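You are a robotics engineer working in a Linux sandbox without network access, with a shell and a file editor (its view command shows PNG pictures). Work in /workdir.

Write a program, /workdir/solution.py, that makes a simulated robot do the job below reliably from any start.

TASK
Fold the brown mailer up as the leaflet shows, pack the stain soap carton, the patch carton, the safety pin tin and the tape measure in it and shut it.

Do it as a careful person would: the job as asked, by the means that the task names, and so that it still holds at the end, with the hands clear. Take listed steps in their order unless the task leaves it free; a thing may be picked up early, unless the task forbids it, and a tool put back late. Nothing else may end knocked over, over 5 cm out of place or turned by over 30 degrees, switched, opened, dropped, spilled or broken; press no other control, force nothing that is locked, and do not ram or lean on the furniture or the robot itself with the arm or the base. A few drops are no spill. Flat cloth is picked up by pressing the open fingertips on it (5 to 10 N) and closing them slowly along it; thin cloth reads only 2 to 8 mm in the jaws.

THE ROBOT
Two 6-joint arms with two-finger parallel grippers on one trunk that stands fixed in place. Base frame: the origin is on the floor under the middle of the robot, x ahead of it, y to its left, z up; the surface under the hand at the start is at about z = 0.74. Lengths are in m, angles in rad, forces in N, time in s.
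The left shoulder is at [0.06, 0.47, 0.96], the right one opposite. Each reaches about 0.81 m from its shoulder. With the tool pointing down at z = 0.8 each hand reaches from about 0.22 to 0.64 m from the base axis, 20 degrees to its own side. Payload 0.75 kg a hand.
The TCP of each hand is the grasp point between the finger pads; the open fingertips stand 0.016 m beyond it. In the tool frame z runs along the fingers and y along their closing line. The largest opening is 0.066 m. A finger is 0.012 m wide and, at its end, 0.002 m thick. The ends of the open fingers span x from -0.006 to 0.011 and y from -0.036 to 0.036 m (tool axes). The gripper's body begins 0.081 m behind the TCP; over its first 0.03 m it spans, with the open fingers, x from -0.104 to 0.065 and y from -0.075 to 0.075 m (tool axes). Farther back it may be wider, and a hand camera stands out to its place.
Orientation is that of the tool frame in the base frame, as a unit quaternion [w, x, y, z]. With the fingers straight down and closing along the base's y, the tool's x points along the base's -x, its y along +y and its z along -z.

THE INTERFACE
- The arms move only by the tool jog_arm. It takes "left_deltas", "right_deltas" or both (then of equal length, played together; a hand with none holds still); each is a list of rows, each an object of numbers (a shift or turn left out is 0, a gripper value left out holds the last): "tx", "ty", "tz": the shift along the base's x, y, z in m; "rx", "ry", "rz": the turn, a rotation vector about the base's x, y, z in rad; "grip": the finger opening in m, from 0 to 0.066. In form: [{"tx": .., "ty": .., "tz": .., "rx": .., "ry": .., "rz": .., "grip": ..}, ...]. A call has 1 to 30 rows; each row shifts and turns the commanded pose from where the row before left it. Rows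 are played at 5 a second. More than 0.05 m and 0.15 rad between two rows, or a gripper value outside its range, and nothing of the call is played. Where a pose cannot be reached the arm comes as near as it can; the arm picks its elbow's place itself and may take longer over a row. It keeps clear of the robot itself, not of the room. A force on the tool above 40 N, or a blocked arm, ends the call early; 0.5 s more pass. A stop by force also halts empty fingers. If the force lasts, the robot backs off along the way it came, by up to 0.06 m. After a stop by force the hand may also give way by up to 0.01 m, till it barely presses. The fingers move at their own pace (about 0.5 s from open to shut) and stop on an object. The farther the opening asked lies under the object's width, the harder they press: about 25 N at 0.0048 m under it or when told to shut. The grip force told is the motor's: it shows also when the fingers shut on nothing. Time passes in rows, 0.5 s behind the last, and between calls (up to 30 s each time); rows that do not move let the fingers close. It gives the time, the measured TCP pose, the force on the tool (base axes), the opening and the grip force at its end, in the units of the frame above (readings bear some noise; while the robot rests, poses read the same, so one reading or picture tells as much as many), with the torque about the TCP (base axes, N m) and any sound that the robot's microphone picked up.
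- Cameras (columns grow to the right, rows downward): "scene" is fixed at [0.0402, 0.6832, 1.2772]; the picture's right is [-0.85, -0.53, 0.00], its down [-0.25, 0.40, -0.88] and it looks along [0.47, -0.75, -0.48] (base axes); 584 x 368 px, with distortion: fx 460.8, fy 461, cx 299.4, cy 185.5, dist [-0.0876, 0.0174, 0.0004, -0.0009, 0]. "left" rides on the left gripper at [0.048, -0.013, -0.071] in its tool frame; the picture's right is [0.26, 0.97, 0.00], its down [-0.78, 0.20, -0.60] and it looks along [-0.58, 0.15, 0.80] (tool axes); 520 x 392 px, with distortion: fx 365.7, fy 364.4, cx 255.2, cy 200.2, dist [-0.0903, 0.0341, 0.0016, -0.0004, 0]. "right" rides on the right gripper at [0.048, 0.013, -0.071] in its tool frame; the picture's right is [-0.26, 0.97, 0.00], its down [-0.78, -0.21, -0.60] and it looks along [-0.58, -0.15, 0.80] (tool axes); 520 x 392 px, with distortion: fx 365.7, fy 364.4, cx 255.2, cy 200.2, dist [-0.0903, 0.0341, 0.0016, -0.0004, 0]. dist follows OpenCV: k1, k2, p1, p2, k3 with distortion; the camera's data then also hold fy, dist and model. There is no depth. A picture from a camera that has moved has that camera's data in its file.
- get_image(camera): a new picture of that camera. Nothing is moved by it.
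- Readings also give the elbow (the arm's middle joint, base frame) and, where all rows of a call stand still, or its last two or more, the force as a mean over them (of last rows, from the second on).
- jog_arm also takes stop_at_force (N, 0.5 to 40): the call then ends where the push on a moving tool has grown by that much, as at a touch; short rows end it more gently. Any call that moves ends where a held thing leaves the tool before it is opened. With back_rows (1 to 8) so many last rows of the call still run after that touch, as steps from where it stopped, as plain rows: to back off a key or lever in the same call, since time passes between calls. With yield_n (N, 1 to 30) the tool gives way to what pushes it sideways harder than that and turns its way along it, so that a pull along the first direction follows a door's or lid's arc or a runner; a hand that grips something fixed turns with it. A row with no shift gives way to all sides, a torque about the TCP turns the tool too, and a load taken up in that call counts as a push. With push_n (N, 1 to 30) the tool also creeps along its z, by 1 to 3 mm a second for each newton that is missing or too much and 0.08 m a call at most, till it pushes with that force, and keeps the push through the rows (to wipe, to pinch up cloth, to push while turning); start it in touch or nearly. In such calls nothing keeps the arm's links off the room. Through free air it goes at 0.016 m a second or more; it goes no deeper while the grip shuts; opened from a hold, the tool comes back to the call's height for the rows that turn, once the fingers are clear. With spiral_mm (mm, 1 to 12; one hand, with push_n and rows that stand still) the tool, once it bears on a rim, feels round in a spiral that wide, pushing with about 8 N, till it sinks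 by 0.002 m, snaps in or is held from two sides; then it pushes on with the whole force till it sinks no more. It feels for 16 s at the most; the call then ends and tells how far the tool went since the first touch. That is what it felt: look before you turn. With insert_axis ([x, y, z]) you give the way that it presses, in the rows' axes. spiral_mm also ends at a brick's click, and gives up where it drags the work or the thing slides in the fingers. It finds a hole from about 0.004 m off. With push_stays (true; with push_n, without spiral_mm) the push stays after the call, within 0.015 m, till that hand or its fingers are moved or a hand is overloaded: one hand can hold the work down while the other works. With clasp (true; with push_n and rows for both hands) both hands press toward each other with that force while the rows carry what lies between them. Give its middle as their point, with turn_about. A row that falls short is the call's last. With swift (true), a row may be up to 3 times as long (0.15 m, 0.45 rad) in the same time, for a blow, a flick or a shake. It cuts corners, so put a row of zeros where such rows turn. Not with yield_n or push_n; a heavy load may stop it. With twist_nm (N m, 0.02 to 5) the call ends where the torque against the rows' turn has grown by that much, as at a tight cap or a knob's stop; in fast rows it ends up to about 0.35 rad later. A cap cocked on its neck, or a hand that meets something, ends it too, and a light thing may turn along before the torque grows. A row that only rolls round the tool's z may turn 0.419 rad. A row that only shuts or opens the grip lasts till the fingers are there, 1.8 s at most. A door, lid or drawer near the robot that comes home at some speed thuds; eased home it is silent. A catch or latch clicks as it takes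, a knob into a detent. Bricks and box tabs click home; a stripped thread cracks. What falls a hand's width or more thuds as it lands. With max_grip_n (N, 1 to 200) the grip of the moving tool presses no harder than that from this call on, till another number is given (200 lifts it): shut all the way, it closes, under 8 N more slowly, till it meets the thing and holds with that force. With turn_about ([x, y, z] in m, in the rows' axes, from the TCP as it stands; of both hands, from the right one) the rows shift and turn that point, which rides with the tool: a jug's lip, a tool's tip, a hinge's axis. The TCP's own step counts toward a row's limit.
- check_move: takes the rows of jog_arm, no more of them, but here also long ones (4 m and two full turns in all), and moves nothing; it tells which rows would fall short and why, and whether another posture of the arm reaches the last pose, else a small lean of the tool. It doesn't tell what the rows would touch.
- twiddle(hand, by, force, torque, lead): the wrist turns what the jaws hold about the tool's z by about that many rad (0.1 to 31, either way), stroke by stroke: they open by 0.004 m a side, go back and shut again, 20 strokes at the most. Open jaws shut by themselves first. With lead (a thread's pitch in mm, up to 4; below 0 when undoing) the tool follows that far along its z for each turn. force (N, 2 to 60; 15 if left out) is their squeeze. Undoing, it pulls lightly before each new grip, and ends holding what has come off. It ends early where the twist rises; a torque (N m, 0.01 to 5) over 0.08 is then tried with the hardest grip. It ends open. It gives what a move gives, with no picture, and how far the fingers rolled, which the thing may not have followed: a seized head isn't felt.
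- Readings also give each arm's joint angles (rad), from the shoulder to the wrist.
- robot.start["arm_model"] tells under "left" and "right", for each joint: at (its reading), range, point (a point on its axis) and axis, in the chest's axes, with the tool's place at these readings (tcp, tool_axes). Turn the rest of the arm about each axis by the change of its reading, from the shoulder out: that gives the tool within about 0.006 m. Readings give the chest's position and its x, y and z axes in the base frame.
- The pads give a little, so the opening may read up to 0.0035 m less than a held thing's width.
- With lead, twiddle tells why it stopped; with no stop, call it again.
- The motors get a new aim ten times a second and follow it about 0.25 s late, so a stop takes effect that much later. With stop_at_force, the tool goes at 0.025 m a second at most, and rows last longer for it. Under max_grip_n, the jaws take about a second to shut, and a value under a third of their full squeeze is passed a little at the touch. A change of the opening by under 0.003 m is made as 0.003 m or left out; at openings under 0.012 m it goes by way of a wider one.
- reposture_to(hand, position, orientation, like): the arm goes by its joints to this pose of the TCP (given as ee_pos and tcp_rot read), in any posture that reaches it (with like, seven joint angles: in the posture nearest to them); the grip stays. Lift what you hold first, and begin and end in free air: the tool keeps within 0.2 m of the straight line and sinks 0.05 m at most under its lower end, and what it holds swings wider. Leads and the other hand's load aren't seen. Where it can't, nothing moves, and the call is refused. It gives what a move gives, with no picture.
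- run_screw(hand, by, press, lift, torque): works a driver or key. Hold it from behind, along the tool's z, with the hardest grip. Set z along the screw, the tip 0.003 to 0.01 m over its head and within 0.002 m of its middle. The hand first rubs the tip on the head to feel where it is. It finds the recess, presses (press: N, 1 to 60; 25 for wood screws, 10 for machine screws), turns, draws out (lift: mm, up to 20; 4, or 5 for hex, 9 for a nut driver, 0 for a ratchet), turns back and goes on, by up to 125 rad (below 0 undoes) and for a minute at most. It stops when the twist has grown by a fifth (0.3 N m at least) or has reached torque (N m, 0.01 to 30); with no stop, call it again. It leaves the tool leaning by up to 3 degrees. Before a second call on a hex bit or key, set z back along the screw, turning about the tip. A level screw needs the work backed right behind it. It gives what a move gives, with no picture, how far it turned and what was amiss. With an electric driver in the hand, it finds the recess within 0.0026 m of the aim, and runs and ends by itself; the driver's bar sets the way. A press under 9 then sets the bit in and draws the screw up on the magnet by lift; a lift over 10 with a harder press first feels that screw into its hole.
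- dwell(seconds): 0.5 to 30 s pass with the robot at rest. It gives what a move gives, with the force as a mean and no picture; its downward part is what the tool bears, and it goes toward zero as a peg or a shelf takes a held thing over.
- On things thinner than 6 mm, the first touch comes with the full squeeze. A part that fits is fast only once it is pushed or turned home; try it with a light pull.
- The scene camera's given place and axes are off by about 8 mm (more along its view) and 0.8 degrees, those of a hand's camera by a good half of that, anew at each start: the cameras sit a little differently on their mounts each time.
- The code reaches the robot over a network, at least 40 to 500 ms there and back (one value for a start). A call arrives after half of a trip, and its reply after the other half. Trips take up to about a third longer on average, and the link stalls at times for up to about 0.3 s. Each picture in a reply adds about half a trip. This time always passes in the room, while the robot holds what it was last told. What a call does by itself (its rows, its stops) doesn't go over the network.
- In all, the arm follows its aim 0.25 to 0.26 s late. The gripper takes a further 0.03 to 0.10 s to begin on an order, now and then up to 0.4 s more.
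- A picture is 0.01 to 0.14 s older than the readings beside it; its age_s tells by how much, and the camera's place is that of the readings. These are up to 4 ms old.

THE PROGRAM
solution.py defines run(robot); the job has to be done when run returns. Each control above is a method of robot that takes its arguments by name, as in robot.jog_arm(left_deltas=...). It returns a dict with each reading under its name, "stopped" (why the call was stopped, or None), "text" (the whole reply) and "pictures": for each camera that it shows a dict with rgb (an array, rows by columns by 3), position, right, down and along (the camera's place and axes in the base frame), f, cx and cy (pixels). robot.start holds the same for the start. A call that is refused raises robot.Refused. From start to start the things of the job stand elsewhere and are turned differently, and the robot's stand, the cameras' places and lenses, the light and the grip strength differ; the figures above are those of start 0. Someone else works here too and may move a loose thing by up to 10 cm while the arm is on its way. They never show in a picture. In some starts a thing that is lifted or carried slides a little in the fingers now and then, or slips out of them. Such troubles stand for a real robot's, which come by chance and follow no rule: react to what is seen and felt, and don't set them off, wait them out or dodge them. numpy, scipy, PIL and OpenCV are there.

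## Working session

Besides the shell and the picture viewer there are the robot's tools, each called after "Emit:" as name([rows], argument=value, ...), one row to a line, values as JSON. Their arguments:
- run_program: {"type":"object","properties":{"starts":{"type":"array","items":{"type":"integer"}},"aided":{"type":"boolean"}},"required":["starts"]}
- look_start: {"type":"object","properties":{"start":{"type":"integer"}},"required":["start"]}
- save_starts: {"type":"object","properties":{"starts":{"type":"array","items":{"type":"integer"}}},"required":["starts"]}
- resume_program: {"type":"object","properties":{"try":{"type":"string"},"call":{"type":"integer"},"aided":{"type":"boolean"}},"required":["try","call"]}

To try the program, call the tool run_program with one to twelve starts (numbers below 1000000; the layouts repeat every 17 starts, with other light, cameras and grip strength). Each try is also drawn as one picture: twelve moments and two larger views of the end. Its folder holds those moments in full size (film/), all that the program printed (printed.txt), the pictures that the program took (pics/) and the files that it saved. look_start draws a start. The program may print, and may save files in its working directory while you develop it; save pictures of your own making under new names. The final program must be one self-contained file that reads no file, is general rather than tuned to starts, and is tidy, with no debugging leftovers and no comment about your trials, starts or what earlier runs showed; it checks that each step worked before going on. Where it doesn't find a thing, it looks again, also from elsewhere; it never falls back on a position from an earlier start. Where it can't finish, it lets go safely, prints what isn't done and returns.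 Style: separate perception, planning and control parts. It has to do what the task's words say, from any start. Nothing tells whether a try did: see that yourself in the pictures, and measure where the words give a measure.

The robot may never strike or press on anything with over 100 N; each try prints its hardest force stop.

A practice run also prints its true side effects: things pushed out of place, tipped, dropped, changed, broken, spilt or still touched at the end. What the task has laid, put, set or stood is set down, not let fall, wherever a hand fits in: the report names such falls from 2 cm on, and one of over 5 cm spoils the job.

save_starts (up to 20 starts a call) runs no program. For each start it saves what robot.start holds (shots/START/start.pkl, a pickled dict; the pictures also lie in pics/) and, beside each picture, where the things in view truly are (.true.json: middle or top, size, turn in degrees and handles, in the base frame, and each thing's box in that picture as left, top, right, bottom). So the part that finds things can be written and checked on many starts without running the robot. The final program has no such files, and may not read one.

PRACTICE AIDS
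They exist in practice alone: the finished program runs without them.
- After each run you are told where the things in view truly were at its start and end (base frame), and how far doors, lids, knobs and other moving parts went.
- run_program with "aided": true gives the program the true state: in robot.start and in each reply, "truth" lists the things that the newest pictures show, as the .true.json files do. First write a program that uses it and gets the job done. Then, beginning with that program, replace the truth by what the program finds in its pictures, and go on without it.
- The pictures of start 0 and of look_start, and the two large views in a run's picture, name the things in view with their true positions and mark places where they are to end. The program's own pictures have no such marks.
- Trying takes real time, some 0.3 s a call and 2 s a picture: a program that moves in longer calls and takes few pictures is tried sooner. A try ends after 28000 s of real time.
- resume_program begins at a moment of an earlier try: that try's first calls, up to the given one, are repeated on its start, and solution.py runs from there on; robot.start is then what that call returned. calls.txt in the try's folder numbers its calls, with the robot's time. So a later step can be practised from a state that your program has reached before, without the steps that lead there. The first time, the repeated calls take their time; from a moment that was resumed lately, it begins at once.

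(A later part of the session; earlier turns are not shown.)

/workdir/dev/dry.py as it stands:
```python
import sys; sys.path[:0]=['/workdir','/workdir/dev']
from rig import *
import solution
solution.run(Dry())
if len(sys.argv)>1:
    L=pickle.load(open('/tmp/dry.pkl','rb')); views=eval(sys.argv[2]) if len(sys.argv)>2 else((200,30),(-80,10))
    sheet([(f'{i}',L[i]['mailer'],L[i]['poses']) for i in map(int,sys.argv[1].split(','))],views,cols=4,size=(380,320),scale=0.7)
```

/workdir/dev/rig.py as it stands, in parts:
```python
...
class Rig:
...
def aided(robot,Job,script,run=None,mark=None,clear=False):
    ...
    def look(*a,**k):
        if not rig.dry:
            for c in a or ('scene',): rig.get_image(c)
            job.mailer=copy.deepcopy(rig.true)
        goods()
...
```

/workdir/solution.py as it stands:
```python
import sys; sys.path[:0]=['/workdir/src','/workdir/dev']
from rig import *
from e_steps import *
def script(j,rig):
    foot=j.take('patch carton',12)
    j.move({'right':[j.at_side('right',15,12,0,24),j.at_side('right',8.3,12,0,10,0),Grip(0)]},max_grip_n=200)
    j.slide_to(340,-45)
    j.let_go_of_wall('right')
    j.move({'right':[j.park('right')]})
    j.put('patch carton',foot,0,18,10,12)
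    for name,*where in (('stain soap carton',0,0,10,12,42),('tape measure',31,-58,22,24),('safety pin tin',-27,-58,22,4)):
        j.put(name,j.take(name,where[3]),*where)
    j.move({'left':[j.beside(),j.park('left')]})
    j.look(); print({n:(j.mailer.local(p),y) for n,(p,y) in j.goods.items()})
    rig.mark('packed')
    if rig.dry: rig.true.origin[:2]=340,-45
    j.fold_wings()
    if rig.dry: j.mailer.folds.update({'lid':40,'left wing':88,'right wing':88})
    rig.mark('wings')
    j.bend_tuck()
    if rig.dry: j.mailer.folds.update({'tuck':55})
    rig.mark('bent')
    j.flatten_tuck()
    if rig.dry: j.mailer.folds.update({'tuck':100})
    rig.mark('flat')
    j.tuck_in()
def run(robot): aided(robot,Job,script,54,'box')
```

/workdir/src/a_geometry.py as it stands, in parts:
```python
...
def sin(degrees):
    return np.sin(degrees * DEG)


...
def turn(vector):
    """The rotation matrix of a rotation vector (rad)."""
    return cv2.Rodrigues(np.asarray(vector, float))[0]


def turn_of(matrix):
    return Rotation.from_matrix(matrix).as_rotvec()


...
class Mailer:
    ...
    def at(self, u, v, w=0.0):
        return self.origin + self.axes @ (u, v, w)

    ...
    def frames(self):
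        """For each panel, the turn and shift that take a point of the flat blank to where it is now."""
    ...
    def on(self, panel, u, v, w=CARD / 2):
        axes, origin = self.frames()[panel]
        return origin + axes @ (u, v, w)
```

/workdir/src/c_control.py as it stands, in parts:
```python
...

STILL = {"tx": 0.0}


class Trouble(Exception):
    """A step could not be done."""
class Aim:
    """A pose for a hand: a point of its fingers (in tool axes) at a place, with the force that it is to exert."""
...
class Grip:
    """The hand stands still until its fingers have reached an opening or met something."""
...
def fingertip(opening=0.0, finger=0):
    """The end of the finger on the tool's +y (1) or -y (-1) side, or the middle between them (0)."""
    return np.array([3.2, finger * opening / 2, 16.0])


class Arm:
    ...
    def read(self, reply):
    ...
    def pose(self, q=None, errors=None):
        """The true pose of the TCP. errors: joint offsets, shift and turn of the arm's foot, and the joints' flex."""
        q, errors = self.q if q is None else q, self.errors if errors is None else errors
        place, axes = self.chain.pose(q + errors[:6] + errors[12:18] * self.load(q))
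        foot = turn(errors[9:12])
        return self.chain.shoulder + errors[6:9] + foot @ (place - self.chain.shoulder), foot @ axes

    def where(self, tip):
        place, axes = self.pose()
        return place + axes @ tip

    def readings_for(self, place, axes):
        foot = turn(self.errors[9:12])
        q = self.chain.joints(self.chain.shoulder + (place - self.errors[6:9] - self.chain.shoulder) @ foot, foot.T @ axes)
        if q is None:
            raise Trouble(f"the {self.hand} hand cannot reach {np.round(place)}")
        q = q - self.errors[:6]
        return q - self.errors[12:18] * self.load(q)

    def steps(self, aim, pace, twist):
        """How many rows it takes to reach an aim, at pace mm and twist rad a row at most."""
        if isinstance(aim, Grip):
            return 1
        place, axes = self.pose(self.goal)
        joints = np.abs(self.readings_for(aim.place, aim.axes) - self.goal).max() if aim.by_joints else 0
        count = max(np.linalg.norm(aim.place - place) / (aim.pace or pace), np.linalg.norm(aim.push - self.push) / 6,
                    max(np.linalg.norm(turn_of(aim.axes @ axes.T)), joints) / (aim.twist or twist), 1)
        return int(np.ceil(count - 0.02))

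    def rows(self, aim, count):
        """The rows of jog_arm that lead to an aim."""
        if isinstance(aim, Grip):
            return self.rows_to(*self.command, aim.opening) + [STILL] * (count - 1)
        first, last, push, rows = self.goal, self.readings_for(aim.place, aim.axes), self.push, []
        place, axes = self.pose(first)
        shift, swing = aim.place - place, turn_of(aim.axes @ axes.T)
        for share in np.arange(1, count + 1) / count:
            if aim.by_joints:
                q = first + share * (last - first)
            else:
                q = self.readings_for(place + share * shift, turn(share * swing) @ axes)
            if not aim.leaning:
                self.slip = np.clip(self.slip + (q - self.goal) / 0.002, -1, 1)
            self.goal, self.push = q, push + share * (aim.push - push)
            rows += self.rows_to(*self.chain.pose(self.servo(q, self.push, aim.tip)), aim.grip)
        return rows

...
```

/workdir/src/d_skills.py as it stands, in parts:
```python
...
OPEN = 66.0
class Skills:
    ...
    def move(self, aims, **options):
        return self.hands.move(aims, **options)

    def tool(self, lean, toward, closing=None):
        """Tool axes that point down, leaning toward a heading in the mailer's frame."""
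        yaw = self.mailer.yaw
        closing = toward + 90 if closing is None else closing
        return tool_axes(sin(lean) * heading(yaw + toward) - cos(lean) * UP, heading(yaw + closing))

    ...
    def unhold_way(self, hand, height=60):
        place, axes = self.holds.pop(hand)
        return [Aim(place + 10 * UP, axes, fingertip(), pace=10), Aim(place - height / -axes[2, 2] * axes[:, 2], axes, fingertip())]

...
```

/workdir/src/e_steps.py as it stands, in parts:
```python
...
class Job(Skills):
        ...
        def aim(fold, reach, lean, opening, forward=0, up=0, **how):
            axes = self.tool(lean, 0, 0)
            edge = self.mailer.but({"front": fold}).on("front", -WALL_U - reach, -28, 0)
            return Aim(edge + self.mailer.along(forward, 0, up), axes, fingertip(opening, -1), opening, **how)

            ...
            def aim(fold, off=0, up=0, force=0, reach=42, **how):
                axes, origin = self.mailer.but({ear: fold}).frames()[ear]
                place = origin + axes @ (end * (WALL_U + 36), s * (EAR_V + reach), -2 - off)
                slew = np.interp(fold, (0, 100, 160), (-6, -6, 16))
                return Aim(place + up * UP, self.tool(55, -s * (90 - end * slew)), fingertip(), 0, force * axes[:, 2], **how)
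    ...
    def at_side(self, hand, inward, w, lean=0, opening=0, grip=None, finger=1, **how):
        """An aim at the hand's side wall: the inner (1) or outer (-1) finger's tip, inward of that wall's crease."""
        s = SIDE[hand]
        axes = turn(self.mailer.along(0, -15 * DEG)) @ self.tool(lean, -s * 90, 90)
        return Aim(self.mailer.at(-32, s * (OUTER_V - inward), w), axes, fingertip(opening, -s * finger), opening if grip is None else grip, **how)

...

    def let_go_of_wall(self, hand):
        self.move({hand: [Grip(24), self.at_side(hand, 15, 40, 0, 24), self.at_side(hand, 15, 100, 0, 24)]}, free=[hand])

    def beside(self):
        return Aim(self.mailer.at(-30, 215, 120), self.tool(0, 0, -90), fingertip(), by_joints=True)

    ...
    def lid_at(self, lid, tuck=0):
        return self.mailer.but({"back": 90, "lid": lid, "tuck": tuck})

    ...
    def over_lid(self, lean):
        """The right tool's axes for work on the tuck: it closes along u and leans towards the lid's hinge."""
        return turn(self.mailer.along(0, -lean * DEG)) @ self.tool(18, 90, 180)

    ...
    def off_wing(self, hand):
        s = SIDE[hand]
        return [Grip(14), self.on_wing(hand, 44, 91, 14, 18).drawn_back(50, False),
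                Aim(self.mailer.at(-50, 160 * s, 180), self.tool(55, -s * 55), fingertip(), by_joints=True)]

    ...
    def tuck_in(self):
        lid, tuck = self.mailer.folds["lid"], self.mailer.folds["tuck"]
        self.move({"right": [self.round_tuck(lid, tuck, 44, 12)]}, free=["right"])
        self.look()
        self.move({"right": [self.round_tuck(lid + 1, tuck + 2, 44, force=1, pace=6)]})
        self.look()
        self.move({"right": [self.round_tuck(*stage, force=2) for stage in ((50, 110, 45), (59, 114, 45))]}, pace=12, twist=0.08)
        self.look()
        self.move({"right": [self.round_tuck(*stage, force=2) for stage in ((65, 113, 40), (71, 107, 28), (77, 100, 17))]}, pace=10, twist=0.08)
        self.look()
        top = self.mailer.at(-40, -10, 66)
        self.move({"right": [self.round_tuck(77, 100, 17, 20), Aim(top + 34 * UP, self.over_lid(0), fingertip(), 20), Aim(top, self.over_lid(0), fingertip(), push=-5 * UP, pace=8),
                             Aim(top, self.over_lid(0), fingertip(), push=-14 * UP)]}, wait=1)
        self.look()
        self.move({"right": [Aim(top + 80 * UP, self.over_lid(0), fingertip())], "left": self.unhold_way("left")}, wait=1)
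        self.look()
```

View /tmp/m.png

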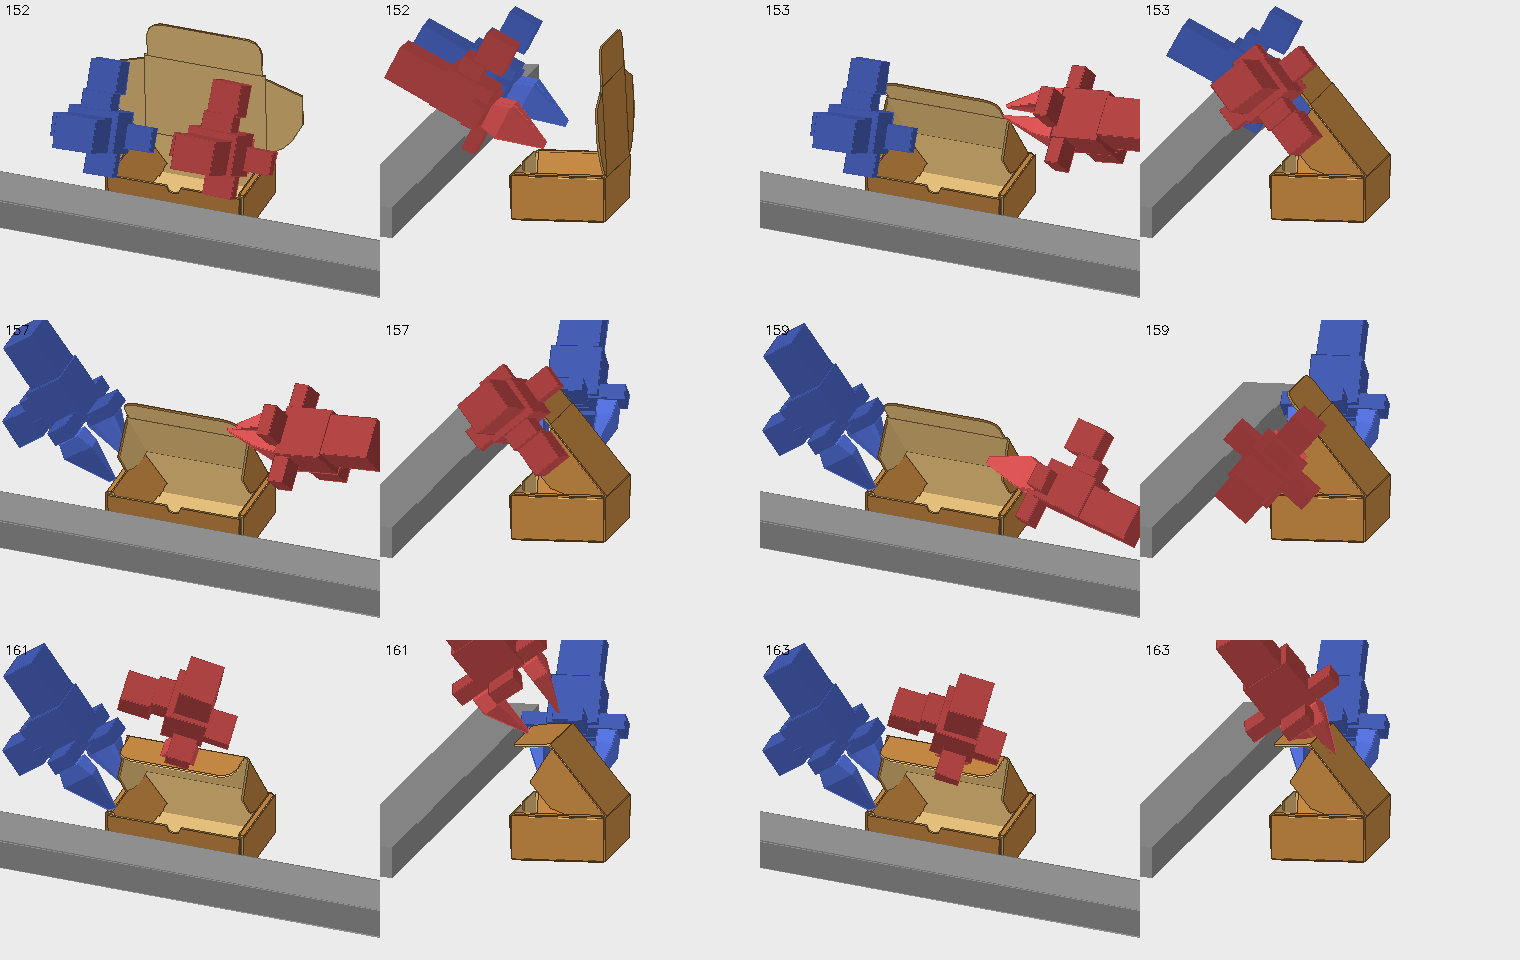

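```bash
cd /workdir && python3 - <<'E'
import re
p='src/c_control.py'; s=open(p).read()
s=s.replace('''STILL = {"tx": 0.0}
''','''STILL = {"tx": 0.0}
BEAM_FRONT, BEAM_TOP = 180.0, 833.0
HAND_CORNERS = np.array([(3, 35, 16), (3, -35, 16), (0, 75, -90), (0, -75, -90), (-104, 0, -100), (62, 0, -75), (0, 0, -200)], float)
''')
s=s.replace('''    def steps(self, aim, pace, twist):''','''    def arched(self, first, last):
        """The way by joints as a function of its share, with the shoulder lifted in the middle just so far
        that the hand neither sags nor brushes the beam that the arms stand on."""
        def corners(q):
            place, axes = self.chain.pose(q)
            return place + HAND_CORNERS @ axes.T

        def way(share):
            return first + share * (last - first) - (0, lift * np.sin(np.pi * share), 0, 0, 0, 0)

        def off_beam(points):
            return np.maximum(points[:, 0] - BEAM_FRONT, points[:, 2] - BEAM_TOP).min()
        ends = np.vstack([corners(first), corners(last)])
        for lift in np.arange(0, 0.31, 0.05):
            points = np.vstack([corners(way(share)) for share in np.arange(0.15, 0.9, 0.1)])
            if points[:, 2].min() > ends[:, 2].min() - 5 and off_beam(points) > min(35, off_beam(ends)):
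                break
        return way

    def steps(self, aim, pace, twist):''')
s=s.replace('''        shift, swing = aim.place - place, turn_of(aim.axes @ axes.T)
        for share in np.arange(1, count + 1) / count:
            if aim.by_joints:
                q = first + share * (last - first)
            else:
                q = self.readings_for(place + share * shift, turn(share * swing) @ axes)
''','''        shift, swing = aim.place - place, turn_of(aim.axes @ axes.T)
        way = self.arched(first, last) if aim.by_joints else lambda share: self.readings_for(place + share * shift, turn(share * swing) @ axes)
        for share in np.arange(1, count + 1) / count:
            q = way(share)
''')
open(p,'w').write(s)
p='src/e_steps.py'; s=open(p).read()
s=s.replace('''Aim(self.mailer.at(-50, 160 * s, 180), self.tool(55, -s * 55), fingertip(), by_joints=True)]''','''Aim(self.mailer.at(-40, 190 * s, 180), self.tool(55, -s * 55), fingertip(), 44, by_joints=True)]''')
open(p,'w').write(s)
s=open('solution.py').read().replace('340,-45','346,-45'); open('solution.py','w').write(s)
E
python3 dev/dry.py 2>&1 | cut -c1-220 | grep -v "|   $" | head -40
```

```text
120 take L 119,253,38 o66 | @356,-105,-0.0 F=87 ri=100  
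   held patch carton 0.0 [ 2.  -0.  21.9]
124 script R -32,-100,12 o0 |  r.fing-1~ro:-3@3 
125 slide_to R -32,-100,12 o0 | @346,-45,0.0  r.fing+1~rfe:-11@2 r.fing+1~ro:-10@2 r.fing+1~rt:-11@2 r.fing+1~ri:-10@2 r.fing-1~ro:-3@3 
   held stain soap carton 0.0 [ 2.   0.  21.9]
134 put L 0,-35,108 o0 |  l.cam~T:2@3 
   held tape measure 0.0 [ 0.8 -0.  21.5]
140 put L 31,-44,113 o0 |  l.cam~T:-3@3 
143 take L 7,193,38 o66 |  l.cam~T:-3@2 
   held safety pin tin 0.0 [ 2.8  0.  22. ]
{'stain soap carton': (array([  7. , 277. ,   7.5]), 0.0), 'patch carton': (array([129. , 193. ,   7.5]), 0.0), 'safety pin tin': (array([  7., 193.,   8.]), 0.0), 'tape measure': (array([131. , 277. ,   7.5]), 0.0)}
== packed: call 149 t=75 @355,-104,-0.1 F=89 B=89 L=4 lfe=90 lbe=90 lo=90 lt=81 li=59 rfe=90 rbe=90 ro=90 rt=80 ri=99 rw=-1
151 fold_wings L 41,89,157 o0 | R 41,-89,157 o0 |  l.fing-1~lw:-4@3 r.fing+1~rw:-3@3 r.fing-1~rw:-6@5 l.fing+1~lw:-6@6 
== wings: call 152 t=88 @346,-45,-0.1 F=89 B=89 L=4 lfe=90 lbe=90 lo=90 lt=81 li=59 rfe=90 rbe=90 ro=90 rt=80 ri=99 rw=-1
153 bend_tuck R -40,-99,191 o44 | L=40 lw=88 rw=88 l.fing+1~lw:-3@0 
154 bend_tuck R -40,-99,191 o44 |  l.fing+1~lw:-3@0 
155 bend_tuck R -36,-72,186 o0 |  l.fing+1~lw:-3@0 r.fing+1~T:-3@2 
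156 bend_tuck L -22,98,82 o44 |  r.fing+1~T:-4@0 
157 bend_tuck L -22,98,82 o66 |  r.fing+1~T:-4@0 
158 bend_tuck L -22,98,82 o66 |  r.fing+1~T:-4@0 
159 bend_tuck L -22,98,68 o66 |  r.fing+1~T:-4@0 
== bent: call 161 t=130 @346,-45,-0.1 F=89 B=89 L=4 lfe=90 lbe=90 lo=90 lt=81 li=59 rfe=90 rbe=90 ro=90 rt=80 ri=99 rw=-1
162 flatten_tu R -38,-7,185 o52 | T=55  
163 flatten_tu R -5,-5,137 o38 |  r.fing+1~T:-12@7 
164 flatten_tu R 8,-5,133 o0 |  r.fing+1~T:-12@1 r.cam~T:3@2 
165 flatten_tu R -28,-9,160 o52 |  r.fing+1~T:-12@0 
== flat: call 165 t=147 @346,-45,-0.1 F=89 B=89 L=4 lfe=90 lbe=90 lo=90 lt=81 li=59 rfe=90 rbe=90 ro=90 rt=80 ri=99 rw=-1
   lean -5
166 tuck_in R -13,-9,140 o66 | T=100  
   lean -4
   lean 4
   lean 12
168 tuck_in R -20,-5,94 o66 |  r.fing-1~L:-8@3 r.fing+1~T:-4@0 r.cam~L:-4@2 r.cam~T:-6@3 r.cam~rw:3@3 
   lean 13
   lean 8
   lean 5
169 tuck_in R -30,-5,80 o66 |  r.fing-1~L:-11@3 r.cam~L:-1@3 r.cam~T:-11@3 r.cam~rw:-1@3 r.rail~L:-0@3 r.body~L:-0@3 r.rail~T:-0@3 r.body~T:-0@3 
   lean 5
170 tuck_in R -40,-10,66 o20 |  r.fing-1~L:-14@1 r.cam~L:-1@0 r.cam~T:-11@7 r.cam~rw:-5@7 r.fing-1~T:-14@1 r.rail~L:-12@6 r.body~L:-12@6 r.rail~T:-12@6 r.body~T:-12@7 
171 tuck_in L -22,142,128 o66 | R -40,-10,146 o20 |  r.fing-1~L:-14@0 r.cam~L:2@0 r.fing-1~T:-14@0 r.cam~T:-5@0 r.cam~rw:0@0 
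```

```bash
cd /workdir && python3 - <<'E'
p='src/e_steps.py'; s=open(p).read()
s=s.replace('''Aim(self.mailer.at(-30, 215, 120), self.tool(0, 0, -90), fingertip(), by_joints=True)''','''Aim(self.mailer.at(-40, 215, 120), self.tool(10, 0, -90), fingertip(), by_joints=True)''')
open(p,'w').write(s)
E
python3 dev/dry.py 2>&1 | cut -c1-220 | grep -v "|   $" | head -12
```

```text
120 take L 119,253,38 o66 | @356,-105,-0.0 F=87 ri=100  
   held patch carton 0.0 [ 2.  -0.  21.9]
124 script R -32,-100,12 o0 |  r.fing-1~ro:-3@3 
125 slide_to R -32,-100,12 o0 | @346,-45,0.0  r.fing+1~rfe:-11@2 r.fing+1~ro:-10@2 r.fing+1~rt:-11@2 r.fing+1~ri:-10@2 r.fing-1~ro:-3@3 
   held stain soap carton 0.0 [ 2.   0.  21.9]
   held tape measure 0.0 [ 0.8 -0.  21.5]
   held safety pin tin 0.0 [ 2.8  0.  22. ]
{'stain soap carton': (array([  7. , 277. ,   7.5]), 0.0), 'patch carton': (array([129. , 193. ,   7.5]), 0.0), 'safety pin tin': (array([  7., 193.,   8.]), 0.0), 'tape measure': (array([131. , 277. ,   7.5]), 0.0)}
== packed: call 149 t=76 @355,-104,-0.1 F=89 B=89 L=4 lfe=90 lbe=90 lo=90 lt=81 li=59 rfe=90 rbe=90 ro=90 rt=80 ri=99 rw=-1
151 fold_wings L 41,89,157 o0 | R 41,-89,157 o0 |  l.fing-1~lw:-4@3 r.fing+1~rw:-3@3 r.fing-1~rw:-6@5 l.fing+1~lw:-6@6 
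== wings: call 152 t=89 @346,-45,-0.1 F=89 B=89 L=4 lfe=90 lbe=90 lo=90 lt=81 li=59 rfe=90 rbe=90 ro=90 rt=80 ri=99 rw=-1
153 bend_tuck R -40,-99,191 o44 | L=40 lw=88 rw=88 l.fing+1~lw:-3@0 
```

Emit:
resume_program(try="054_start0", call=119, aided=true)

```text
start 0: the program ran to its end; ended at 273 s after 5 calls; force stops 1, the hardest at 43 N; side effects: kit mailer right side is still touched; kit mailer right inner is still touched; kit patches is still touched; picture: runs/057_start0/film.png
truly, at the start (base frame, m): brown mailer middle [0.346, -0.151, 0.741], turned -104.0 degrees; stain soap carton middle [0.353, 0.232, 0.757], turned 0.0 degrees; brown mailer inside top [0.35, -0.152, 0.743], turned -104.0 degrees; patch carton middle [0.475, 0.148, 0.756], turned 0.0 degrees; safety pin tin middle [0.353, 0.148, 0.757], turned -90.0 degrees; tape measure middle [0.477, 0.232, 0.756], turned 0.0 degrees; brown mailer front wall middle [0.251, -0.127, 0.741], turned to 0.0 degrees (shut 90.0, open 0.0); brown mailer left outer wall middle [0.379, -0.02, 0.741], turned to 0.0 degrees (shut 90.0, open 0.0); brown mailer back wall middle [0.441, -0.174, 0.741], turned to -0.0 degrees (shut 90.0, open 0.0); brown mailer left front ear middle [0.283, -0.002, 0.741], turned to -0.0 degrees (shut 90.0, open 0.0); brown mailer left wall top middle [0.387, 0.014, 0.741], turned to 0.0 degrees (shut 90.0, open 0.0); brown mailer left back ear middle [0.471, -0.048, 0.741], turned to 0.0 degrees (shut 90.0, open 0.0); brown mailer left inner wall middle [0.395, 0.047, 0.741], turned to 0.0 degrees (shut 90.0, open 0.0); brown mailer right outer wall middle [0.314, -0.282, 0.741], turned to 0.0 degrees (shut 90.0, open 0.0); brown mailer right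 back ear middle [0.409, -0.3, 0.741], turned to 0.0 degrees (shut 90.0, open 0.0); brown mailer right wall top middle [0.305, -0.316, 0.741], turned to 0.0 degrees (shut 90.0, open 0.0)
truly, at the end (base frame, m): brown mailer middle [0.361, -0.098, 0.742], turned -91.0 degrees; stain soap carton middle [0.353, 0.232, 0.757], turned 0.0 degrees; brown mailer inside top [0.365, -0.098, 0.743], turned -91.0 degrees; patch carton middle [0.314, 0.11, 0.864], turned 0.0 degrees; safety pin tin middle [0.353, 0.148, 0.757], turned -90.0 degrees; tape measure middle [0.477, 0.232, 0.756], turned 0.0 degrees; brown mailer right front ear middle [0.323, -0.198, 0.773], turned to 89.6 degrees (shut 90.0, open 0.0); brown mailer right wall top middle [0.36, -0.198, 0.805], turned to 90.5 degrees (shut 90.0, open 0.0); brown mailer right inner wall middle [0.36, -0.195, 0.774], turned to 89.9 degrees (shut 90.0, open 0.0); brown mailer right outer wall middle [0.36, -0.202, 0.774], turned to 89.6 degrees (shut 90.0, open 0.0); brown mailer right back ear middle [0.397, -0.199, 0.773], turned to 89.6 degrees (shut 90.0, open 0.0); brown mailer front wall middle [0.294, -0.098, 0.773], turned to 89.1 degrees (shut 90.0, open 0.0); brown mailer right lid wing middle [0.424, -0.214, 0.872], turned to -1.4 degrees (shut 90.0, open 0.0); brown mailer left wall top middle [0.362, 0.002, 0.805], turned to 81.4 degrees (shut 90.0, open 0.0); brown mailer back wall middle [0.428, -0.099, 0.773], turned to 89.2 degrees (shut 90.0, open 0.0); brown mailer left lid wing middle [0.426, 0.017, 0.871], turned to -0.2 degrees (shut 90.0, open 0.0)
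truly, parts that move: brown mailer front wall turns from 90 (shut) to 0 (open) degrees: 0 at the start, 0 to 89.1 on the way, 89.1 at the end; brown mailer left outer wall turns from 90 (shut) to 0 (open) degrees: 0 at the start, 0 to 90.4 on the way, 89.6 at the end; brown mailer back wall turns from 90 (shut) to 0 (open) degrees: -0 at the start, -0 to 89.2 on the way, 89.2 at the end; brown mailer left front ear turns from 90 (shut) to 0 (open) degrees: -0 at the start, -0 to -0 on the way, -0 at the end; brown mailer left wall top turns from 90 (shut) to 0 (open) degrees: 0 at the start, -0.1 to 98.1 on the way, 81.4 at the end; brown mailer left back ear turns from 90 (shut) to 0 (open) degrees: 0 at the start, 0 to 90 on the way, 89.6 at the end; brown mailer left inner wall turns from 90 (shut) to 0 (open) degrees: 0 at the start, 0 to 109.5 on the way, 97.9 at the end; brown mailer right outer wall turns from 90 (shut) to 0 (open) degrees: 0 at the start, 0 to 90.3 on the way, 89.6 at the end
120 take L 121,253,63 e1,1,26 F-1,0,1 o66 | li=98  
121 take L 122,253,39 e2,1,2 F1,1,1 o66 |   
122 take L 120,255,12 e0,3,-2 F-2,2,2 o45 g6 |   
123 take L -41,212,119 e-2,-2,-1 F3,-4,-2 o45 g5 |   
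   held patch carton 45.199999999999996 [ 2.2  3.1 19.9]
124 script R -27,-100,40 e8,7,28 F2,2,-4 o9 | @361,-98,-0.5 rt=90 ri=90  stopped in row 5 (right hand): the force on the tool passed its limit at 43 N (the reading
Traceback (most recent call last):
  File "/workdir/dev/rig.py", line 95, in aided
    try: script(job,rig)
         ~~~~~~^^^^^^^^^
  File "solution.py", line 6, in script
    j.move({'right':[j.at_side('right',15,12,0,24),j.at_side('right',8.3,12,0,10,0),Grip(0)]},max_grip_n=200)
    ~~~~~~^^^^^^^^^^^^^^^^^^^^^^^^^^^^^^^^^^^^^^^^^^^^^^^^^^^^^^^^^^^^^^^^^^^^^^^^^^^^^^^^^^^^^^^^^^^^^^^^^^^
  File "/workdir/src/d_skills.py", line 14, in move
    return self.hands.move(aims, **options)
           ~~~~~~~~~~~~~~~^^^^^^^^^^^^^^^^^
  File "/workdir/src/c_control.py", line 196, in move
    raise Trouble(reply["stopped"])
c_control.Trouble: stopped in row 5 (right hand): the force on the tool passed its limit at 43 N (the readings are from after the stop); the commanded pose is now the measured one
```

```bash
cd /workdir && python3 - <<'E'
p='src/e_steps.py'; s=open(p).read()
s=s.replace('''    def let_go_of_wall(self, hand):''','''    def take_wall(self, hand):
        self.move({hand: [self.at_side(hand, 15, 85, 0, 24), self.at_side(hand, 15, 14, 0, 24, pace=25)]}, free=[hand])
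        self.move({hand: [self.at_side(hand, 8.3, 13, 0, 10, 0), Grip(0)]}, max_grip_n=200)

    def let_go_of_wall(self, hand):''')
open(p,'w').write(s)
s=open('solution.py').read()
s=s.replace("""    j.move({'right':[j.at_side('right',15,12,0,24),j.at_side('right',8.3,12,0,10,0),Grip(0)]},max_grip_n=200)
""","""    j.take_wall('right')
""")
open('solution.py','w').write(s)
E
python3 dev/dry.py 2>&1 | cut -c1-220 | grep -v "|   $" | head -5
```

```text
120 take L 119,253,38 o66 | @356,-105,-0.0 F=87 ri=100  
   held patch carton 0.0 [ 2.  -0.  21.9]
125 take_wall R -32,-100,13 o0 |  r.fing-1~ro:-3@0 
126 slide_to R -32,-100,12 o0 | @346,-45,0.0  r.fing+1~rfe:-11@2 r.fing+1~ro:-10@2 r.fing+1~rt:-11@2 r.fing+1~ri:-10@2 r.fing-1~ro:-3@3 
   held stain soap carton 0.0 [ 2.   0.  21.9]
```

Emit:
resume_program(try="054_start0", call=119, aided=true)

```text
start 0: the program ran to its end; ended at 432 s after 72 calls; force stops 1, the hardest at 40 N; side effects: kit mailer lid is still touched; kit mailer flap is still touched; kit mailer left roll is still touched; safety pin tin was let fall 2 cm into its place; tape measure was let fall 2 cm into its place; picture: runs/058_start0/film.png
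truly, at the start (base frame, m): brown mailer middle [0.346, -0.151, 0.741], turned -104.0 degrees; stain soap carton middle [0.353, 0.232, 0.757], turned 0.0 degrees; brown mailer inside top [0.35, -0.152, 0.743], turned -104.0 degrees; patch carton middle [0.475, 0.148, 0.756], turned 0.0 degrees; safety pin tin middle [0.353, 0.148, 0.757], turned -90.0 degrees; tape measure middle [0.477, 0.232, 0.756], turned 0.0 degrees; brown mailer front wall middle [0.251, -0.127, 0.741], turned to 0.0 degrees (shut 90.0, open 0.0); brown mailer left outer wall middle [0.379, -0.02, 0.741], turned to 0.0 degrees (shut 90.0, open 0.0); brown mailer back wall middle [0.441, -0.174, 0.741], turned to -0.0 degrees (shut 90.0, open 0.0); brown mailer left front ear middle [0.283, -0.002, 0.741], turned to -0.0 degrees (shut 90.0, open 0.0); brown mailer left wall top middle [0.387, 0.014, 0.741], turned to 0.0 degrees (shut 90.0, open 0.0); brown mailer left back ear middle [0.471, -0.048, 0.741], turned to 0.0 degrees (shut 90.0, open 0.0); brown mailer left inner wall middle [0.395, 0.047, 0.741], turned to 0.0 degrees (shut 90.0, open 0.0); brown mailer right outer wall middle [0.314, -0.282, 0.741], turned to 0.0 degrees (shut 90.0, open 0.0); brown mailer right back ear middle [0.409, -0.3, 0.741], turned to 0.0 degrees (shut 90.0, open 0.0); brown mailer right wall top middle [0.305, -0.316, 0.741], turned to 0.0 degrees (shut 90.0, open 0.0)
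truly, at the end (base frame, m): brown mailer middle [0.357, -0.034, 0.742], turned -90.0 degrees; stain soap carton middle [0.354, -0.041, 0.753], turned 1.0 degrees; brown mailer inside top [0.361, -0.034, 0.743], turned -90.0 degrees; patch carton middle [0.358, 0.014, 0.752], turned -5.0 degrees; safety pin tin middle [0.334, -0.1, 0.752], turned -88.0 degrees; brown mailer tuck flap middle [0.329, -0.034, 0.854], turned to 141.0 degrees (shut 90.0, open 0.0); brown mailer left wall top middle [0.358, 0.066, 0.805], turned to 81.5 degrees (shut 90.0, open 0.0); brown mailer left lid wing middle [0.359, 0.059, 0.825], turned to 88.1 degrees (shut 90.0, open 0.0); brown mailer lid middle [0.374, -0.034, 0.843], turned to 56.3 degrees (shut 90.0, open 0.0); brown mailer left front ear middle [0.321, 0.066, 0.772], turned to 89.6 degrees (shut 90.0, open 0.0); brown mailer left outer wall middle [0.358, 0.07, 0.773], turned to 89.6 degrees (shut 90.0, open 0.0); brown mailer left inner wall middle [0.358, 0.062, 0.774], turned to 97.8 degrees (shut 90.0, open 0.0); brown mailer front wall middle [0.29, -0.034, 0.773], turned to 89.5 degrees (shut 90.0, open 0.0); brown mailer back wall middle [0.425, -0.034, 0.773], turned to 87.5 degrees (shut 90.0, open 0.0); brown mailer right inner wall middle [0.356, -0.13, 0.775], turned to 98.3 degrees (shut 90.0, open 0.0); goods board middle [0.415, 0.19, 0.744], turned -90.0 degrees
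truly, parts that move: brown mailer front wall turns from 90 (shut) to 0 (open) degrees: 0 at the start, 0 to 89.5 on the way, 89.5 at the end; brown mailer left outer wall turns from 90 (shut) to 0 (open) degrees: 0 at the start, 0 to 90.2 on the way, 89.6 at the end; brown mailer back wall turns from 90 (shut) to 0 (open) degrees: -0 at the start, -0 to 91.2 on the way, 87.5 at the end; brown mailer left front ear turns from 90 (shut) to 0 (open) degrees: -0 at the start, -0 to 89.6 on the way, 89.6 at the end; brown mailer left wall top turns from 90 (shut) to 0 (open) degrees: 0 at the start, 0 to 81.5 on the way, 81.5 at the end; brown mailer left back ear turns from 90 (shut) to 0 (open) degrees: 0 at the start, 0 to 0 on the way, 0 at the end; brown mailer left inner wall turns from 90 (shut) to 0 (open) degrees: 0 at the start, 0 to 97.9 on the way, 97.8 at the end; brown mailer right outer wall turns from 90 (shut) to 0 (open) degrees: 0 at the start, 0 to 90 on the way, 89.6 at the end
66 | lw=88  
169 bend_tuck L -21,100,65 e1,3,-2 F-1,2,23 o66 |   
171 bend_tuck R -43,-72,137 e-2,-0,-2 F-4,-3,3 o2 | B=90 L=44 T=92 rw=88  
173 bend_tuck L -21,101,65 e1,4,-3 F-0,3,22 o66 | R -58,-119,154 e3,1,-1 F2,2,-3 o30 | L=38 T=50  
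== bent: call 174 t=401 @356,-34,-0.1 F=89 B=90 L=37 T=50 lfe=90 lbe=90 lo=90 lt=81 li=98 lw=88 rfe=90 rbe=90 ro=90 rt=81 ri=98 rw=88
175 flatten_tu L -21,101,65 e1,4,-3 F-1,2,21 o66 | R -35,-10,191 e0,-3,-1 F-1,-3,-0 o52 | L=36  
177 flatten_tu L -21,101,64 e1,4,-3 F-0,3,22 o66 | R -7,-1,141 e-3,4,2 F-4,-4,3 o38 | L=35 T=126  
179 flatten_tu L -21,102,64 e2,4,-3 F-0,2,21 o66 | R 6,-0,141 e-3,4,7 F-8,-10,8 o6 | @357,-34,0.4 B=88 L=40 T=172  
181 flatten_tu L -21,102,64 e1,4,-3 F-1,3,22 o66 | R -24,-7,164 e2,2,1 F2,4,-1 o52 | B=89 L=32 T=101 lw=86 rw=85  
== flat: call 182 t=419 @357,-34,0.4 F=89 B=89 L=32 T=101 lfe=90 lbe=90 lo=90 lt=81 li=98 lw=86 rfe=90 rbe=90 ro=90 rt=81 ri=98 rw=85
   lean -13
183 tuck_in L -21,102,64 e1,4,-3 F-1,3,22 o66 | R 1,-9,150 e2,-1,1 F-4,-3,-1 o66 |   
   lean -12
185 tuck_in L -21,102,64 e1,4,-3 F-1,3,23 o66 | R -2,-4,136 e2,1,1 F2,1,4 o66 | T=104  
   lean 4
   lean 12
187 tuck_in L -21,102,64 e1,4,-3 F1,2,22 o66 | R -18,-3,98 e2,2,4 F1,3,2 o66 | B=91 L=52 T=116 lw=88  
   lean 13
   lean 8
   lean 5
189 tuck_in L -21,102,64 e1,4,-3 F-1,3,22 o66 | R -26,-3,86 e4,2,6 F-1,-2,6 o66 | L=68 T=107  
   lean 5
191 tuck_in L -22,101,65 e2,5,-3 F-1,2,2 o66 | R -17,-3,115 e21,6,49 F-2,-3,8 o32 | @357,-34,-0.4 B=87 L=58 T=140  stopped in row 9 (right hand): the force on the tool passed its limit at 40 N (the reading
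00, 17, 20), Aim(top + 34 * UP, self.over_lid(0), fingertip(), 20), Aim(top, self.over_lid(0), fingertip(), push=-5 * UP, pace=8),
    ~~~~~~~~~^^^^^^^^^^^^^^^^^^^^^^^^^^^^^^^^^^^^^^^^^^^^^^^^^^^^^^^^^^^^^^^^^^^^^^^^^^^^^^^^^^^^^^^^^^^^^^^^^^^^^^^^^^^^^^^^^^^^^^^^^^^^^^^^^^^^^^^^^^^^^^^^^^^^^^^^^^^^^^^^^^^
                         Aim(top, self.over_lid(0), fingertip(), push=-14 * UP)]}, wait=1)
                         ^^^^^^^^^^^^^^^^^^^^^^^^^^^^^^^^^^^^^^^^^^^^^^^^^^^^^^^^^^^^^^^^^
  File "/workdir/src/d_skills.py", line 14, in move
    return self.hands.move(aims, **options)
           ~~~~~~~~~~~~~~~^^^^^^^^^^^^^^^^^
  File "/workdir/src/c_control.py", line 196, in move
    raise Trouble(reply["stopped"])
c_control.Trouble: stopped in row 9 (right hand): the force on the tool passed its limit at 40 N (the readings are from after the stop); the commanded pose is now the measured one
```

```bash
cd /workdir && cut -c1-200 runs/058_start0/printed.txt | head -56
```

```text
120 take L 119,254,61 e-0,2,24 F-2,2,1 o66 | li=98  
121 take L 121,253,40 e2,0,2 F1,1,1 o66 |   
122 take L 120,255,11 e-0,3,-3 F0,-0,1 o45 g6 |   
123 take L -41,212,119 e-2,-2,-1 F3,-4,-2 o45 g5 |   
   held patch carton 45.199999999999996 [ 3.   3.  19.2]
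124 take_wall R -30,-101,17 e0,0,3 F0,2,2 o24 |   
125 take_wall R -29,-99,16 e1,0,3 F-1,-2,9 o9 | @354,-105,0.1   
126 slide_to R -30,-99,15 e1,-1,3 F-2,-5,6 o9 | @347,-47,-0.8   
128 let_go_of_ R -33,-100,99 e-1,1,-1 F0,-1,-2 o25 |   
129 script R -16,-400,171 e4,-0,1 F4,1,-0 o25 |   
130 put L -2,28,104 e-2,1,-1 F-0,3,0 o45 g5 |   
131 put L -0,22,11 e0,0,1 F-2,4,1 o52 |   
132 put L -1,26,104 e-1,-1,-0 F-0,-1,-2 o52 |   
134 take L 3,281,38 e2,2,1 F1,-0,2 o66 |   
135 take L 2,281,12 e0,2,-2 F0,-1,3 o44 g7 |   
136 take L -42,214,120 e-2,-1,0 F1,-0,-2 o44 g7 |   
   held stain soap carton 43.7 [ 1.8  2.5 20. ]
137 put L -1,-33,104 e-2,1,-1 F-4,7,-0 o44 g7 |   
138 put L 0,-10,18 e-0,-6,6 F-1,-1,6 o49 | @347,-40,-1.2   
139 put L 1,-0,104 e1,-2,-1 F0,-0,-3 o50 |   
141 take L 125,277,38 e1,2,0 F-0,-1,1 o66 |   
142 take L 126,277,13 e1,3,-1 F0,-0,0 o49 g7 |   
143 take L -41,214,118 e-1,-1,-2 F2,-2,-0 o49 g7 |   
   held tape measure 49.099999999999994 [ 0.1  2.8 20.1]
144 put L 30,-42,112 e-2,1,1 F-3,4,0 o49 g7 |   
145 put L 33,-64,34 e1,-10,16 F-1,2,8 o55 |   
146 put L 32,-42,113 e0,-0,2 F3,-5,-0 o56 |   
148 take L 2,188,39 e0,-1,1 F0,-1,1 o66 | rt=80  
149 take L 2,189,12 e-0,1,-2 F-1,1,2 o49 g6 |   
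150 take L -40,214,119 e1,-1,-1 F3,-2,-2 o49 g6 |   
   held safety pin tin 48.800000000000004 [ 3.3  1.  20.3]
151 put L -29,-41,110 e-1,2,-1 F-4,4,0 o49 g7 | rt=81  
152 put L -27,-65,30 e0,-10,13 F0,-1,6 o55 |   
153 put L -25,-43,111 e3,0,0 F-0,-0,-3 o56 |   
155 script L -20,400,171 e1,-1,1 F3,-1,-1 o56 |   
{'stain soap carton': (array([-2.8, -7.1,  2.5]), 0.0), 'patch carton': (array([ 1.1, 48. ,  2.5]), -6.0), 'safety pin tin': (array([-25.6, -63.6,   3. ]), -1.0), 'tape measure': (array([ 33.4, -63.4,
== packed: call 156 t=342 @347,-40,-1.2 F=90 B=89 L=4 lfe=90 lbe=90 lo=90 lt=81 li=98 rfe=90 rbe=90 ro=90 rt=81 ri=98 rw=-1
157 fold_wings L 61,125,154 e-2,-0,-2 F-1,2,-0 o41 | R 62,-125,158 e-1,0,2 F0,1,0 o41 |   
158 fold_wings L 37,88,156 e0,1,-1 F-3,4,-1 o2 | R 38,-90,158 e1,0,1 F-3,-4,1 o2 | @351,-38,-1.4 tilt1 L=-1 lw=95 rw=95  
160 fold_wings L -20,89,111 e3,0,4 F0,-0,3 o2 | R -19,-92,114 e5,2,6 F1,0,5 o2 | @354,-35,-0.9 B=91 L=39 lw=90 rw=92  
== wings: call 161 t=356 @354,-35,-0.9 F=90 B=91 L=40 lfe=90 lbe=90 lo=90 lt=81 li=98 lw=90 rfe=90 rbe=90 ro=90 rt=81 ri=98 rw=92
162 bend_tuck R -121,-127,209 e-81,-23,28 F1,2,1 o44 | rw=87  
163 bend_tuck R -43,-99,193 e-3,-0,1 F-2,-2,1 o44 |   
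165 bend_tuck R -37,-70,186 e1,0,-1 F-1,-3,0 o2 | @357,-36,0.9 tilt1 T=-2 lw=88  
166 bend_tuck L -132,108,242 e-110,11,159 F2,-3,0 o44 | @355,-34,-0.2 L=37 T=0 lw=87  
167 bend_tuck L -33,123,163 e-11,28,79 F-3,3,1 o66 |   
168 bend_tuck L -22,98,83 e1,2,1 F-2,3,1 o66 | lw=88  
169 bend_tuck L -21,100,65 e1,3,-2 F-1,2,23 o66 |   
171 bend_tuck R -43,-72,137 e-2,-0,-2 F-4,-3,3 o2 | B=90 L=44 T=92 rw=88  
173 bend_tuck L -21,101,65 e1,4,-3 F-0,3,22 o66 | R -58,-119,154 e3,1,-1 F2,2,-3 o30 | L=38 T=50  
== bent: call 174 t=401 @356,-34,-0.1 F=89 B=90 L=37 T=50 lfe=90 lbe=90 lo=90 lt=81 li=98 lw=88 rfe=90 rbe=90 ro=90 rt=81 ri=98 rw=88
175 flatten_tu L -21,101,65 e1,4,-3 F-1,2,21 o66 | R -35,-10,191 e0,-3,-1 F-1,-3,-0 o52 | L=36  
177 flatten_tu L -21,101,64 e1,4,-3 F-0,3,22 o66 | R -7,-1,141 e-3,4,2 F-4,-4,3 o38 | L=35 T=126  
179 flatten_tu L -21,102,64 e2,4,-3 F-0,2,21 o66 | R 6,-0,141 e-3,4,7 F-8,-10,8 o6 | @357,-34,0.4 B=88 L=40 T=172  
181 flatten_tu L -21,102,64 e1,4,-3 F-1,3,22 o66 | R -24,-7,164 e2,2,1 F2,4,-1 o52 | B=89 L=32 T=101 lw=86 rw=85  
== flat: call 182 t=419 @357,-34,0.4 F=89 B=89 L=32 T=101 lfe=90 lbe=90 lo=90 lt=81 li=98 lw=86 rfe=90 rbe=90 ro=90 rt=81 ri=98 rw=85
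```

```bash
cd /workdir
python3 - <<'E'
p='src/e_steps.py'; s=open(p).read()
a=s.index("        top = self.mailer.at(-40, -10, 66)")
s=s[:a]+'''        axes, origin = self.mailer.frames()["lid"]
        reach = ((self.hands["right"].where(fingertip(OPEN, -1)) - origin) @ axes)[0]
        print("   reach", reach - LID_U)

        def on_lid(lid, lean, force, up=0, **how):
            return Aim(self.lid_at(lid).on("lid", reach, -5, 0) + up * UP, self.over_lid(lean), fingertip(OPEN, -1), OPEN, -force * UP, **how)
        self.move({"right": [on_lid(75, 2, 4), on_lid(80, -5, 5), on_lid(85, -10, 6), on_lid(90, -10, 8)]}, pace=8, twist=0.06)
        self.look()
        self.move({"right": [on_lid(90, -8, 15), on_lid(90, 1, 20, twist=0.04)]}, wait=1)
        self.look()
        self.move({"right": [on_lid(90, 1, 20)]}, wait=5)
        self.move({"right": [on_lid(90, 0, 0), on_lid(90, 0, 0, 10, pace=5), on_lid(90, 0, 0, 50, pace=10)]}, wait=1)
        self.look()
        self.move({"right": [on_lid(90, 0, 0, 80)], "left": self.unhold_way("left")}, wait=1)
        self.look()
'''
open(p,'w').write(s)
E
cp solution.py dev/s_pack.py
cat > solution.py <<'E'
import sys; sys.path[:0]=['/workdir/src','/workdir/dev']
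from rig import *
from e_steps import *
def script(j,rig):
    j.tuck_in()
def run(robot): aided(robot,Job,script,58,'flat')
E
python3 dev/dry.py 2>&1 | cut -c1-100
```

```text
   lean -13
183 tuck_in R -1,-9,149 o66 |  l.cam~lw:4@0 
   lean -12
184 tuck_in R -4,-5,135 o66 |  l.cam~L:3@0 l.cam~lw:3@0 
   lean 4
   lean 12
185 tuck_in R -20,-5,94 o66 |  l.cam~L:3@0 l.cam~lw:3@0 r.fing-1~L:-11@5 r.fing+1~T:-3@0 r.cam~L:-2@
   lean 13
   lean 8
   lean 5
186 tuck_in R -30,-5,80 o66 |  l.cam~L:3@0 l.cam~lw:3@0 r.fing-1~L:-14@3 r.rail~L:-7@3 r.body~L:-1@3
   reach 48.89546986972181
187 tuck_in R -15,-5,72 o66 |  l.cam~L:3@0 l.cam~lw:3@0 r.fing-1~L:-13@0 r.rail~L:-12@7 r.body~L:-17
188 tuck_in R -15,-5,65 o66 |  l.cam~L:3@0 l.cam~lw:3@0 r.fing-1~L:-13@5 r.rail~L:-12@3 r.body~L:-21
189 tuck_in R -15,-5,65 o66 |  l.cam~L:3@0 l.cam~lw:3@0 r.fing-1~L:-13@0 r.rail~L:-12@0 r.body~L:-21
190 tuck_in R -15,-5,116 o66 |  l.cam~L:3@0 l.cam~lw:3@0 r.fing-1~L:-13@0 r.rail~L:-12@5 r.body~L:-2
191 tuck_in L -22,141,128 o66 | R -15,-5,146 o66 |  l.cam~L:3@1 l.cam~lw:2@0 
```

Emit:
resume_program(try="058_start0", call=182, aided=true)

```text
start 0: the program ran to its end; ended at 449 s after 17 calls; force stops 0; side effects: safety pin tin was let fall 2 cm into its place; tape measure was let fall 2 cm into its place; picture: runs/059_start0/film.png
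truly, at the start (base frame, m): brown mailer middle [0.346, -0.151, 0.741], turned -104.0 degrees; stain soap carton middle [0.353, 0.232, 0.757], turned 0.0 degrees; brown mailer inside top [0.35, -0.152, 0.743], turned -104.0 degrees; patch carton middle [0.475, 0.148, 0.756], turned 0.0 degrees; safety pin tin middle [0.353, 0.148, 0.757], turned -90.0 degrees; tape measure middle [0.477, 0.232, 0.756], turned 0.0 degrees; brown mailer front wall middle [0.251, -0.127, 0.741], turned to 0.0 degrees (shut 90.0, open 0.0); brown mailer left outer wall middle [0.379, -0.02, 0.741], turned to 0.0 degrees (shut 90.0, open 0.0); brown mailer back wall middle [0.441, -0.174, 0.741], turned to -0.0 degrees (shut 90.0, open 0.0); brown mailer left front ear middle [0.283, -0.002, 0.741], turned to -0.0 degrees (shut 90.0, open 0.0); brown mailer left wall top middle [0.387, 0.014, 0.741], turned to 0.0 degrees (shut 90.0, open 0.0); brown mailer left back ear middle [0.471, -0.048, 0.741], turned to 0.0 degrees (shut 90.0, open 0.0); brown mailer left inner wall middle [0.395, 0.047, 0.741], turned to 0.0 degrees (shut 90.0, open 0.0); brown mailer right outer wall middle [0.314, -0.282, 0.741], turned to 0.0 degrees (shut 90.0, open 0.0); brown mailer right back ear middle [0.409, -0.3, 0.741], turned to 0.0 degrees (shut 90.0, open 0.0); brown mailer right wall top middle [0.305, -0.316, 0.741], turned to 0.0 degrees (shut 90.0, open 0.0)
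truly, at the end (base frame, m): brown mailer middle [0.357, -0.034, 0.741], turned -89.0 degrees; stain soap carton middle [0.354, -0.042, 0.752], turned 2.0 degrees; brown mailer inside top [0.361, -0.034, 0.743], turned -89.0 degrees; patch carton middle [0.357, 0.013, 0.751], turned -4.0 degrees; safety pin tin middle [0.335, -0.1, 0.752], turned -88.0 degrees; brown mailer lid middle [0.361, -0.034, 0.824], turned to 72.7 degrees (shut 90.0, open 0.0); brown mailer left wall top middle [0.355, 0.066, 0.805], turned to 81.4 degrees (shut 90.0, open 0.0); brown mailer tuck flap middle [0.296, -0.035, 0.815], turned to 100.7 degrees (shut 90.0, open 0.0); brown mailer left lid wing middle [0.351, 0.058, 0.802], turned to 88.6 degrees (shut 90.0, open 0.0); brown mailer left outer wall middle [0.355, 0.069, 0.773], turned to 89.6 degrees (shut 90.0, open 0.0); brown mailer left inner wall middle [0.355, 0.062, 0.774], turned to 97.8 degrees (shut 90.0, open 0.0); brown mailer left front ear middle [0.318, 0.065, 0.772], turned to 89.6 degrees (shut 90.0, open 0.0); brown mailer front wall middle [0.29, -0.035, 0.773], turned to 89.5 degrees (shut 90.0, open 0.0); brown mailer back wall middle [0.423, -0.034, 0.773], turned to 90.2 degrees (shut 90.0, open 0.0); goods board middle [0.415, 0.19, 0.744], turned -90.0 degrees
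truly, parts that move: brown mailer front wall turns from 90 (shut) to 0 (open) degrees: 0 at the start, 0 to 89.5 on the way, 89.5 at the end; brown mailer left outer wall turns from 90 (shut) to 0 (open) degrees: 0 at the start, 0 to 90.2 on the way, 89.6 at the end; brown mailer back wall turns from 90 (shut) to 0 (open) degrees: -0 at the start, -0 to 91.2 on the way, 90.2 at the end; brown mailer left front ear turns from 90 (shut) to 0 (open) degrees: -0 at the start, -0 to 89.6 on the way, 89.6 at the end; brown mailer left wall top turns from 90 (shut) to 0 (open) degrees: 0 at the start, 0 to 81.4 on the way, 81.4 at the end; brown mailer left back ear turns from 90 (shut) to 0 (open) degrees: 0 at the start, 0 to 0 on the way, 0 at the end; brown mailer left inner wall turns from 90 (shut) to 0 (open) degrees: 0 at the start, 0 to 97.9 on the way, 97.8 at the end; brown mailer right outer wall turns from 90 (shut) to 0 (open) degrees: 0 at the start, 0 to 90 on the way, 89.6 at the end
   lean -13
183 tuck_in L -22,102,65 e1,4,-3 F-1,3,22 o66 | R 1,-9,150 e2,-1,1 F-4,-4,-0 o66 |   
   lean -12
185 tuck_in L -21,102,65 e1,4,-3 F-0,4,22 o66 | R -2,-4,137 e2,1,2 F1,0,3 o66 | T=103  
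   lean 4
   lean 12
187 tuck_in L -21,102,65 e1,4,-3 F-1,3,22 o66 | R -17,-3,98 e2,2,4 F2,3,2 o66 | B=91 L=52 T=116 lw=88  
   lean 13
   lean 8
   lean 5
189 tuck_in L -21,102,65 e1,4,-3 F-1,2,22 o66 | R -26,-3,85 e3,2,6 F-3,-3,6 o66 | L=68 T=107  
   reach 63.18897938352538
191 tuck_in L -21,102,64 e2,4,-3 F0,2,19 o66 | R -24,-3,91 e5,2,20 F-6,-9,25 o66 | B=89 L=72 T=104  
193 tuck_in L -21,102,64 e2,4,-3 F-1,2,21 o66 | R -27,-3,73 e3,2,8 F-0,0,24 o66 | L=84  
195 tuck_in L -21,102,64 e2,4,-3 F-0,2,21 o66 | R -28,-3,71 e1,2,6 F0,1,22 o66 |   
196 tuck_in L -21,102,64 e2,4,-3 F-0,2,22 o66 | R -29,-5,116 e1,0,1 F0,-0,-2 o66 | B=90 L=73 T=101  
198 tuck_in L -19,141,128 e1,-0,-0 F3,-2,-2 o66 | R -28,-5,147 e1,0,1 F0,0,-2 o66 |
```

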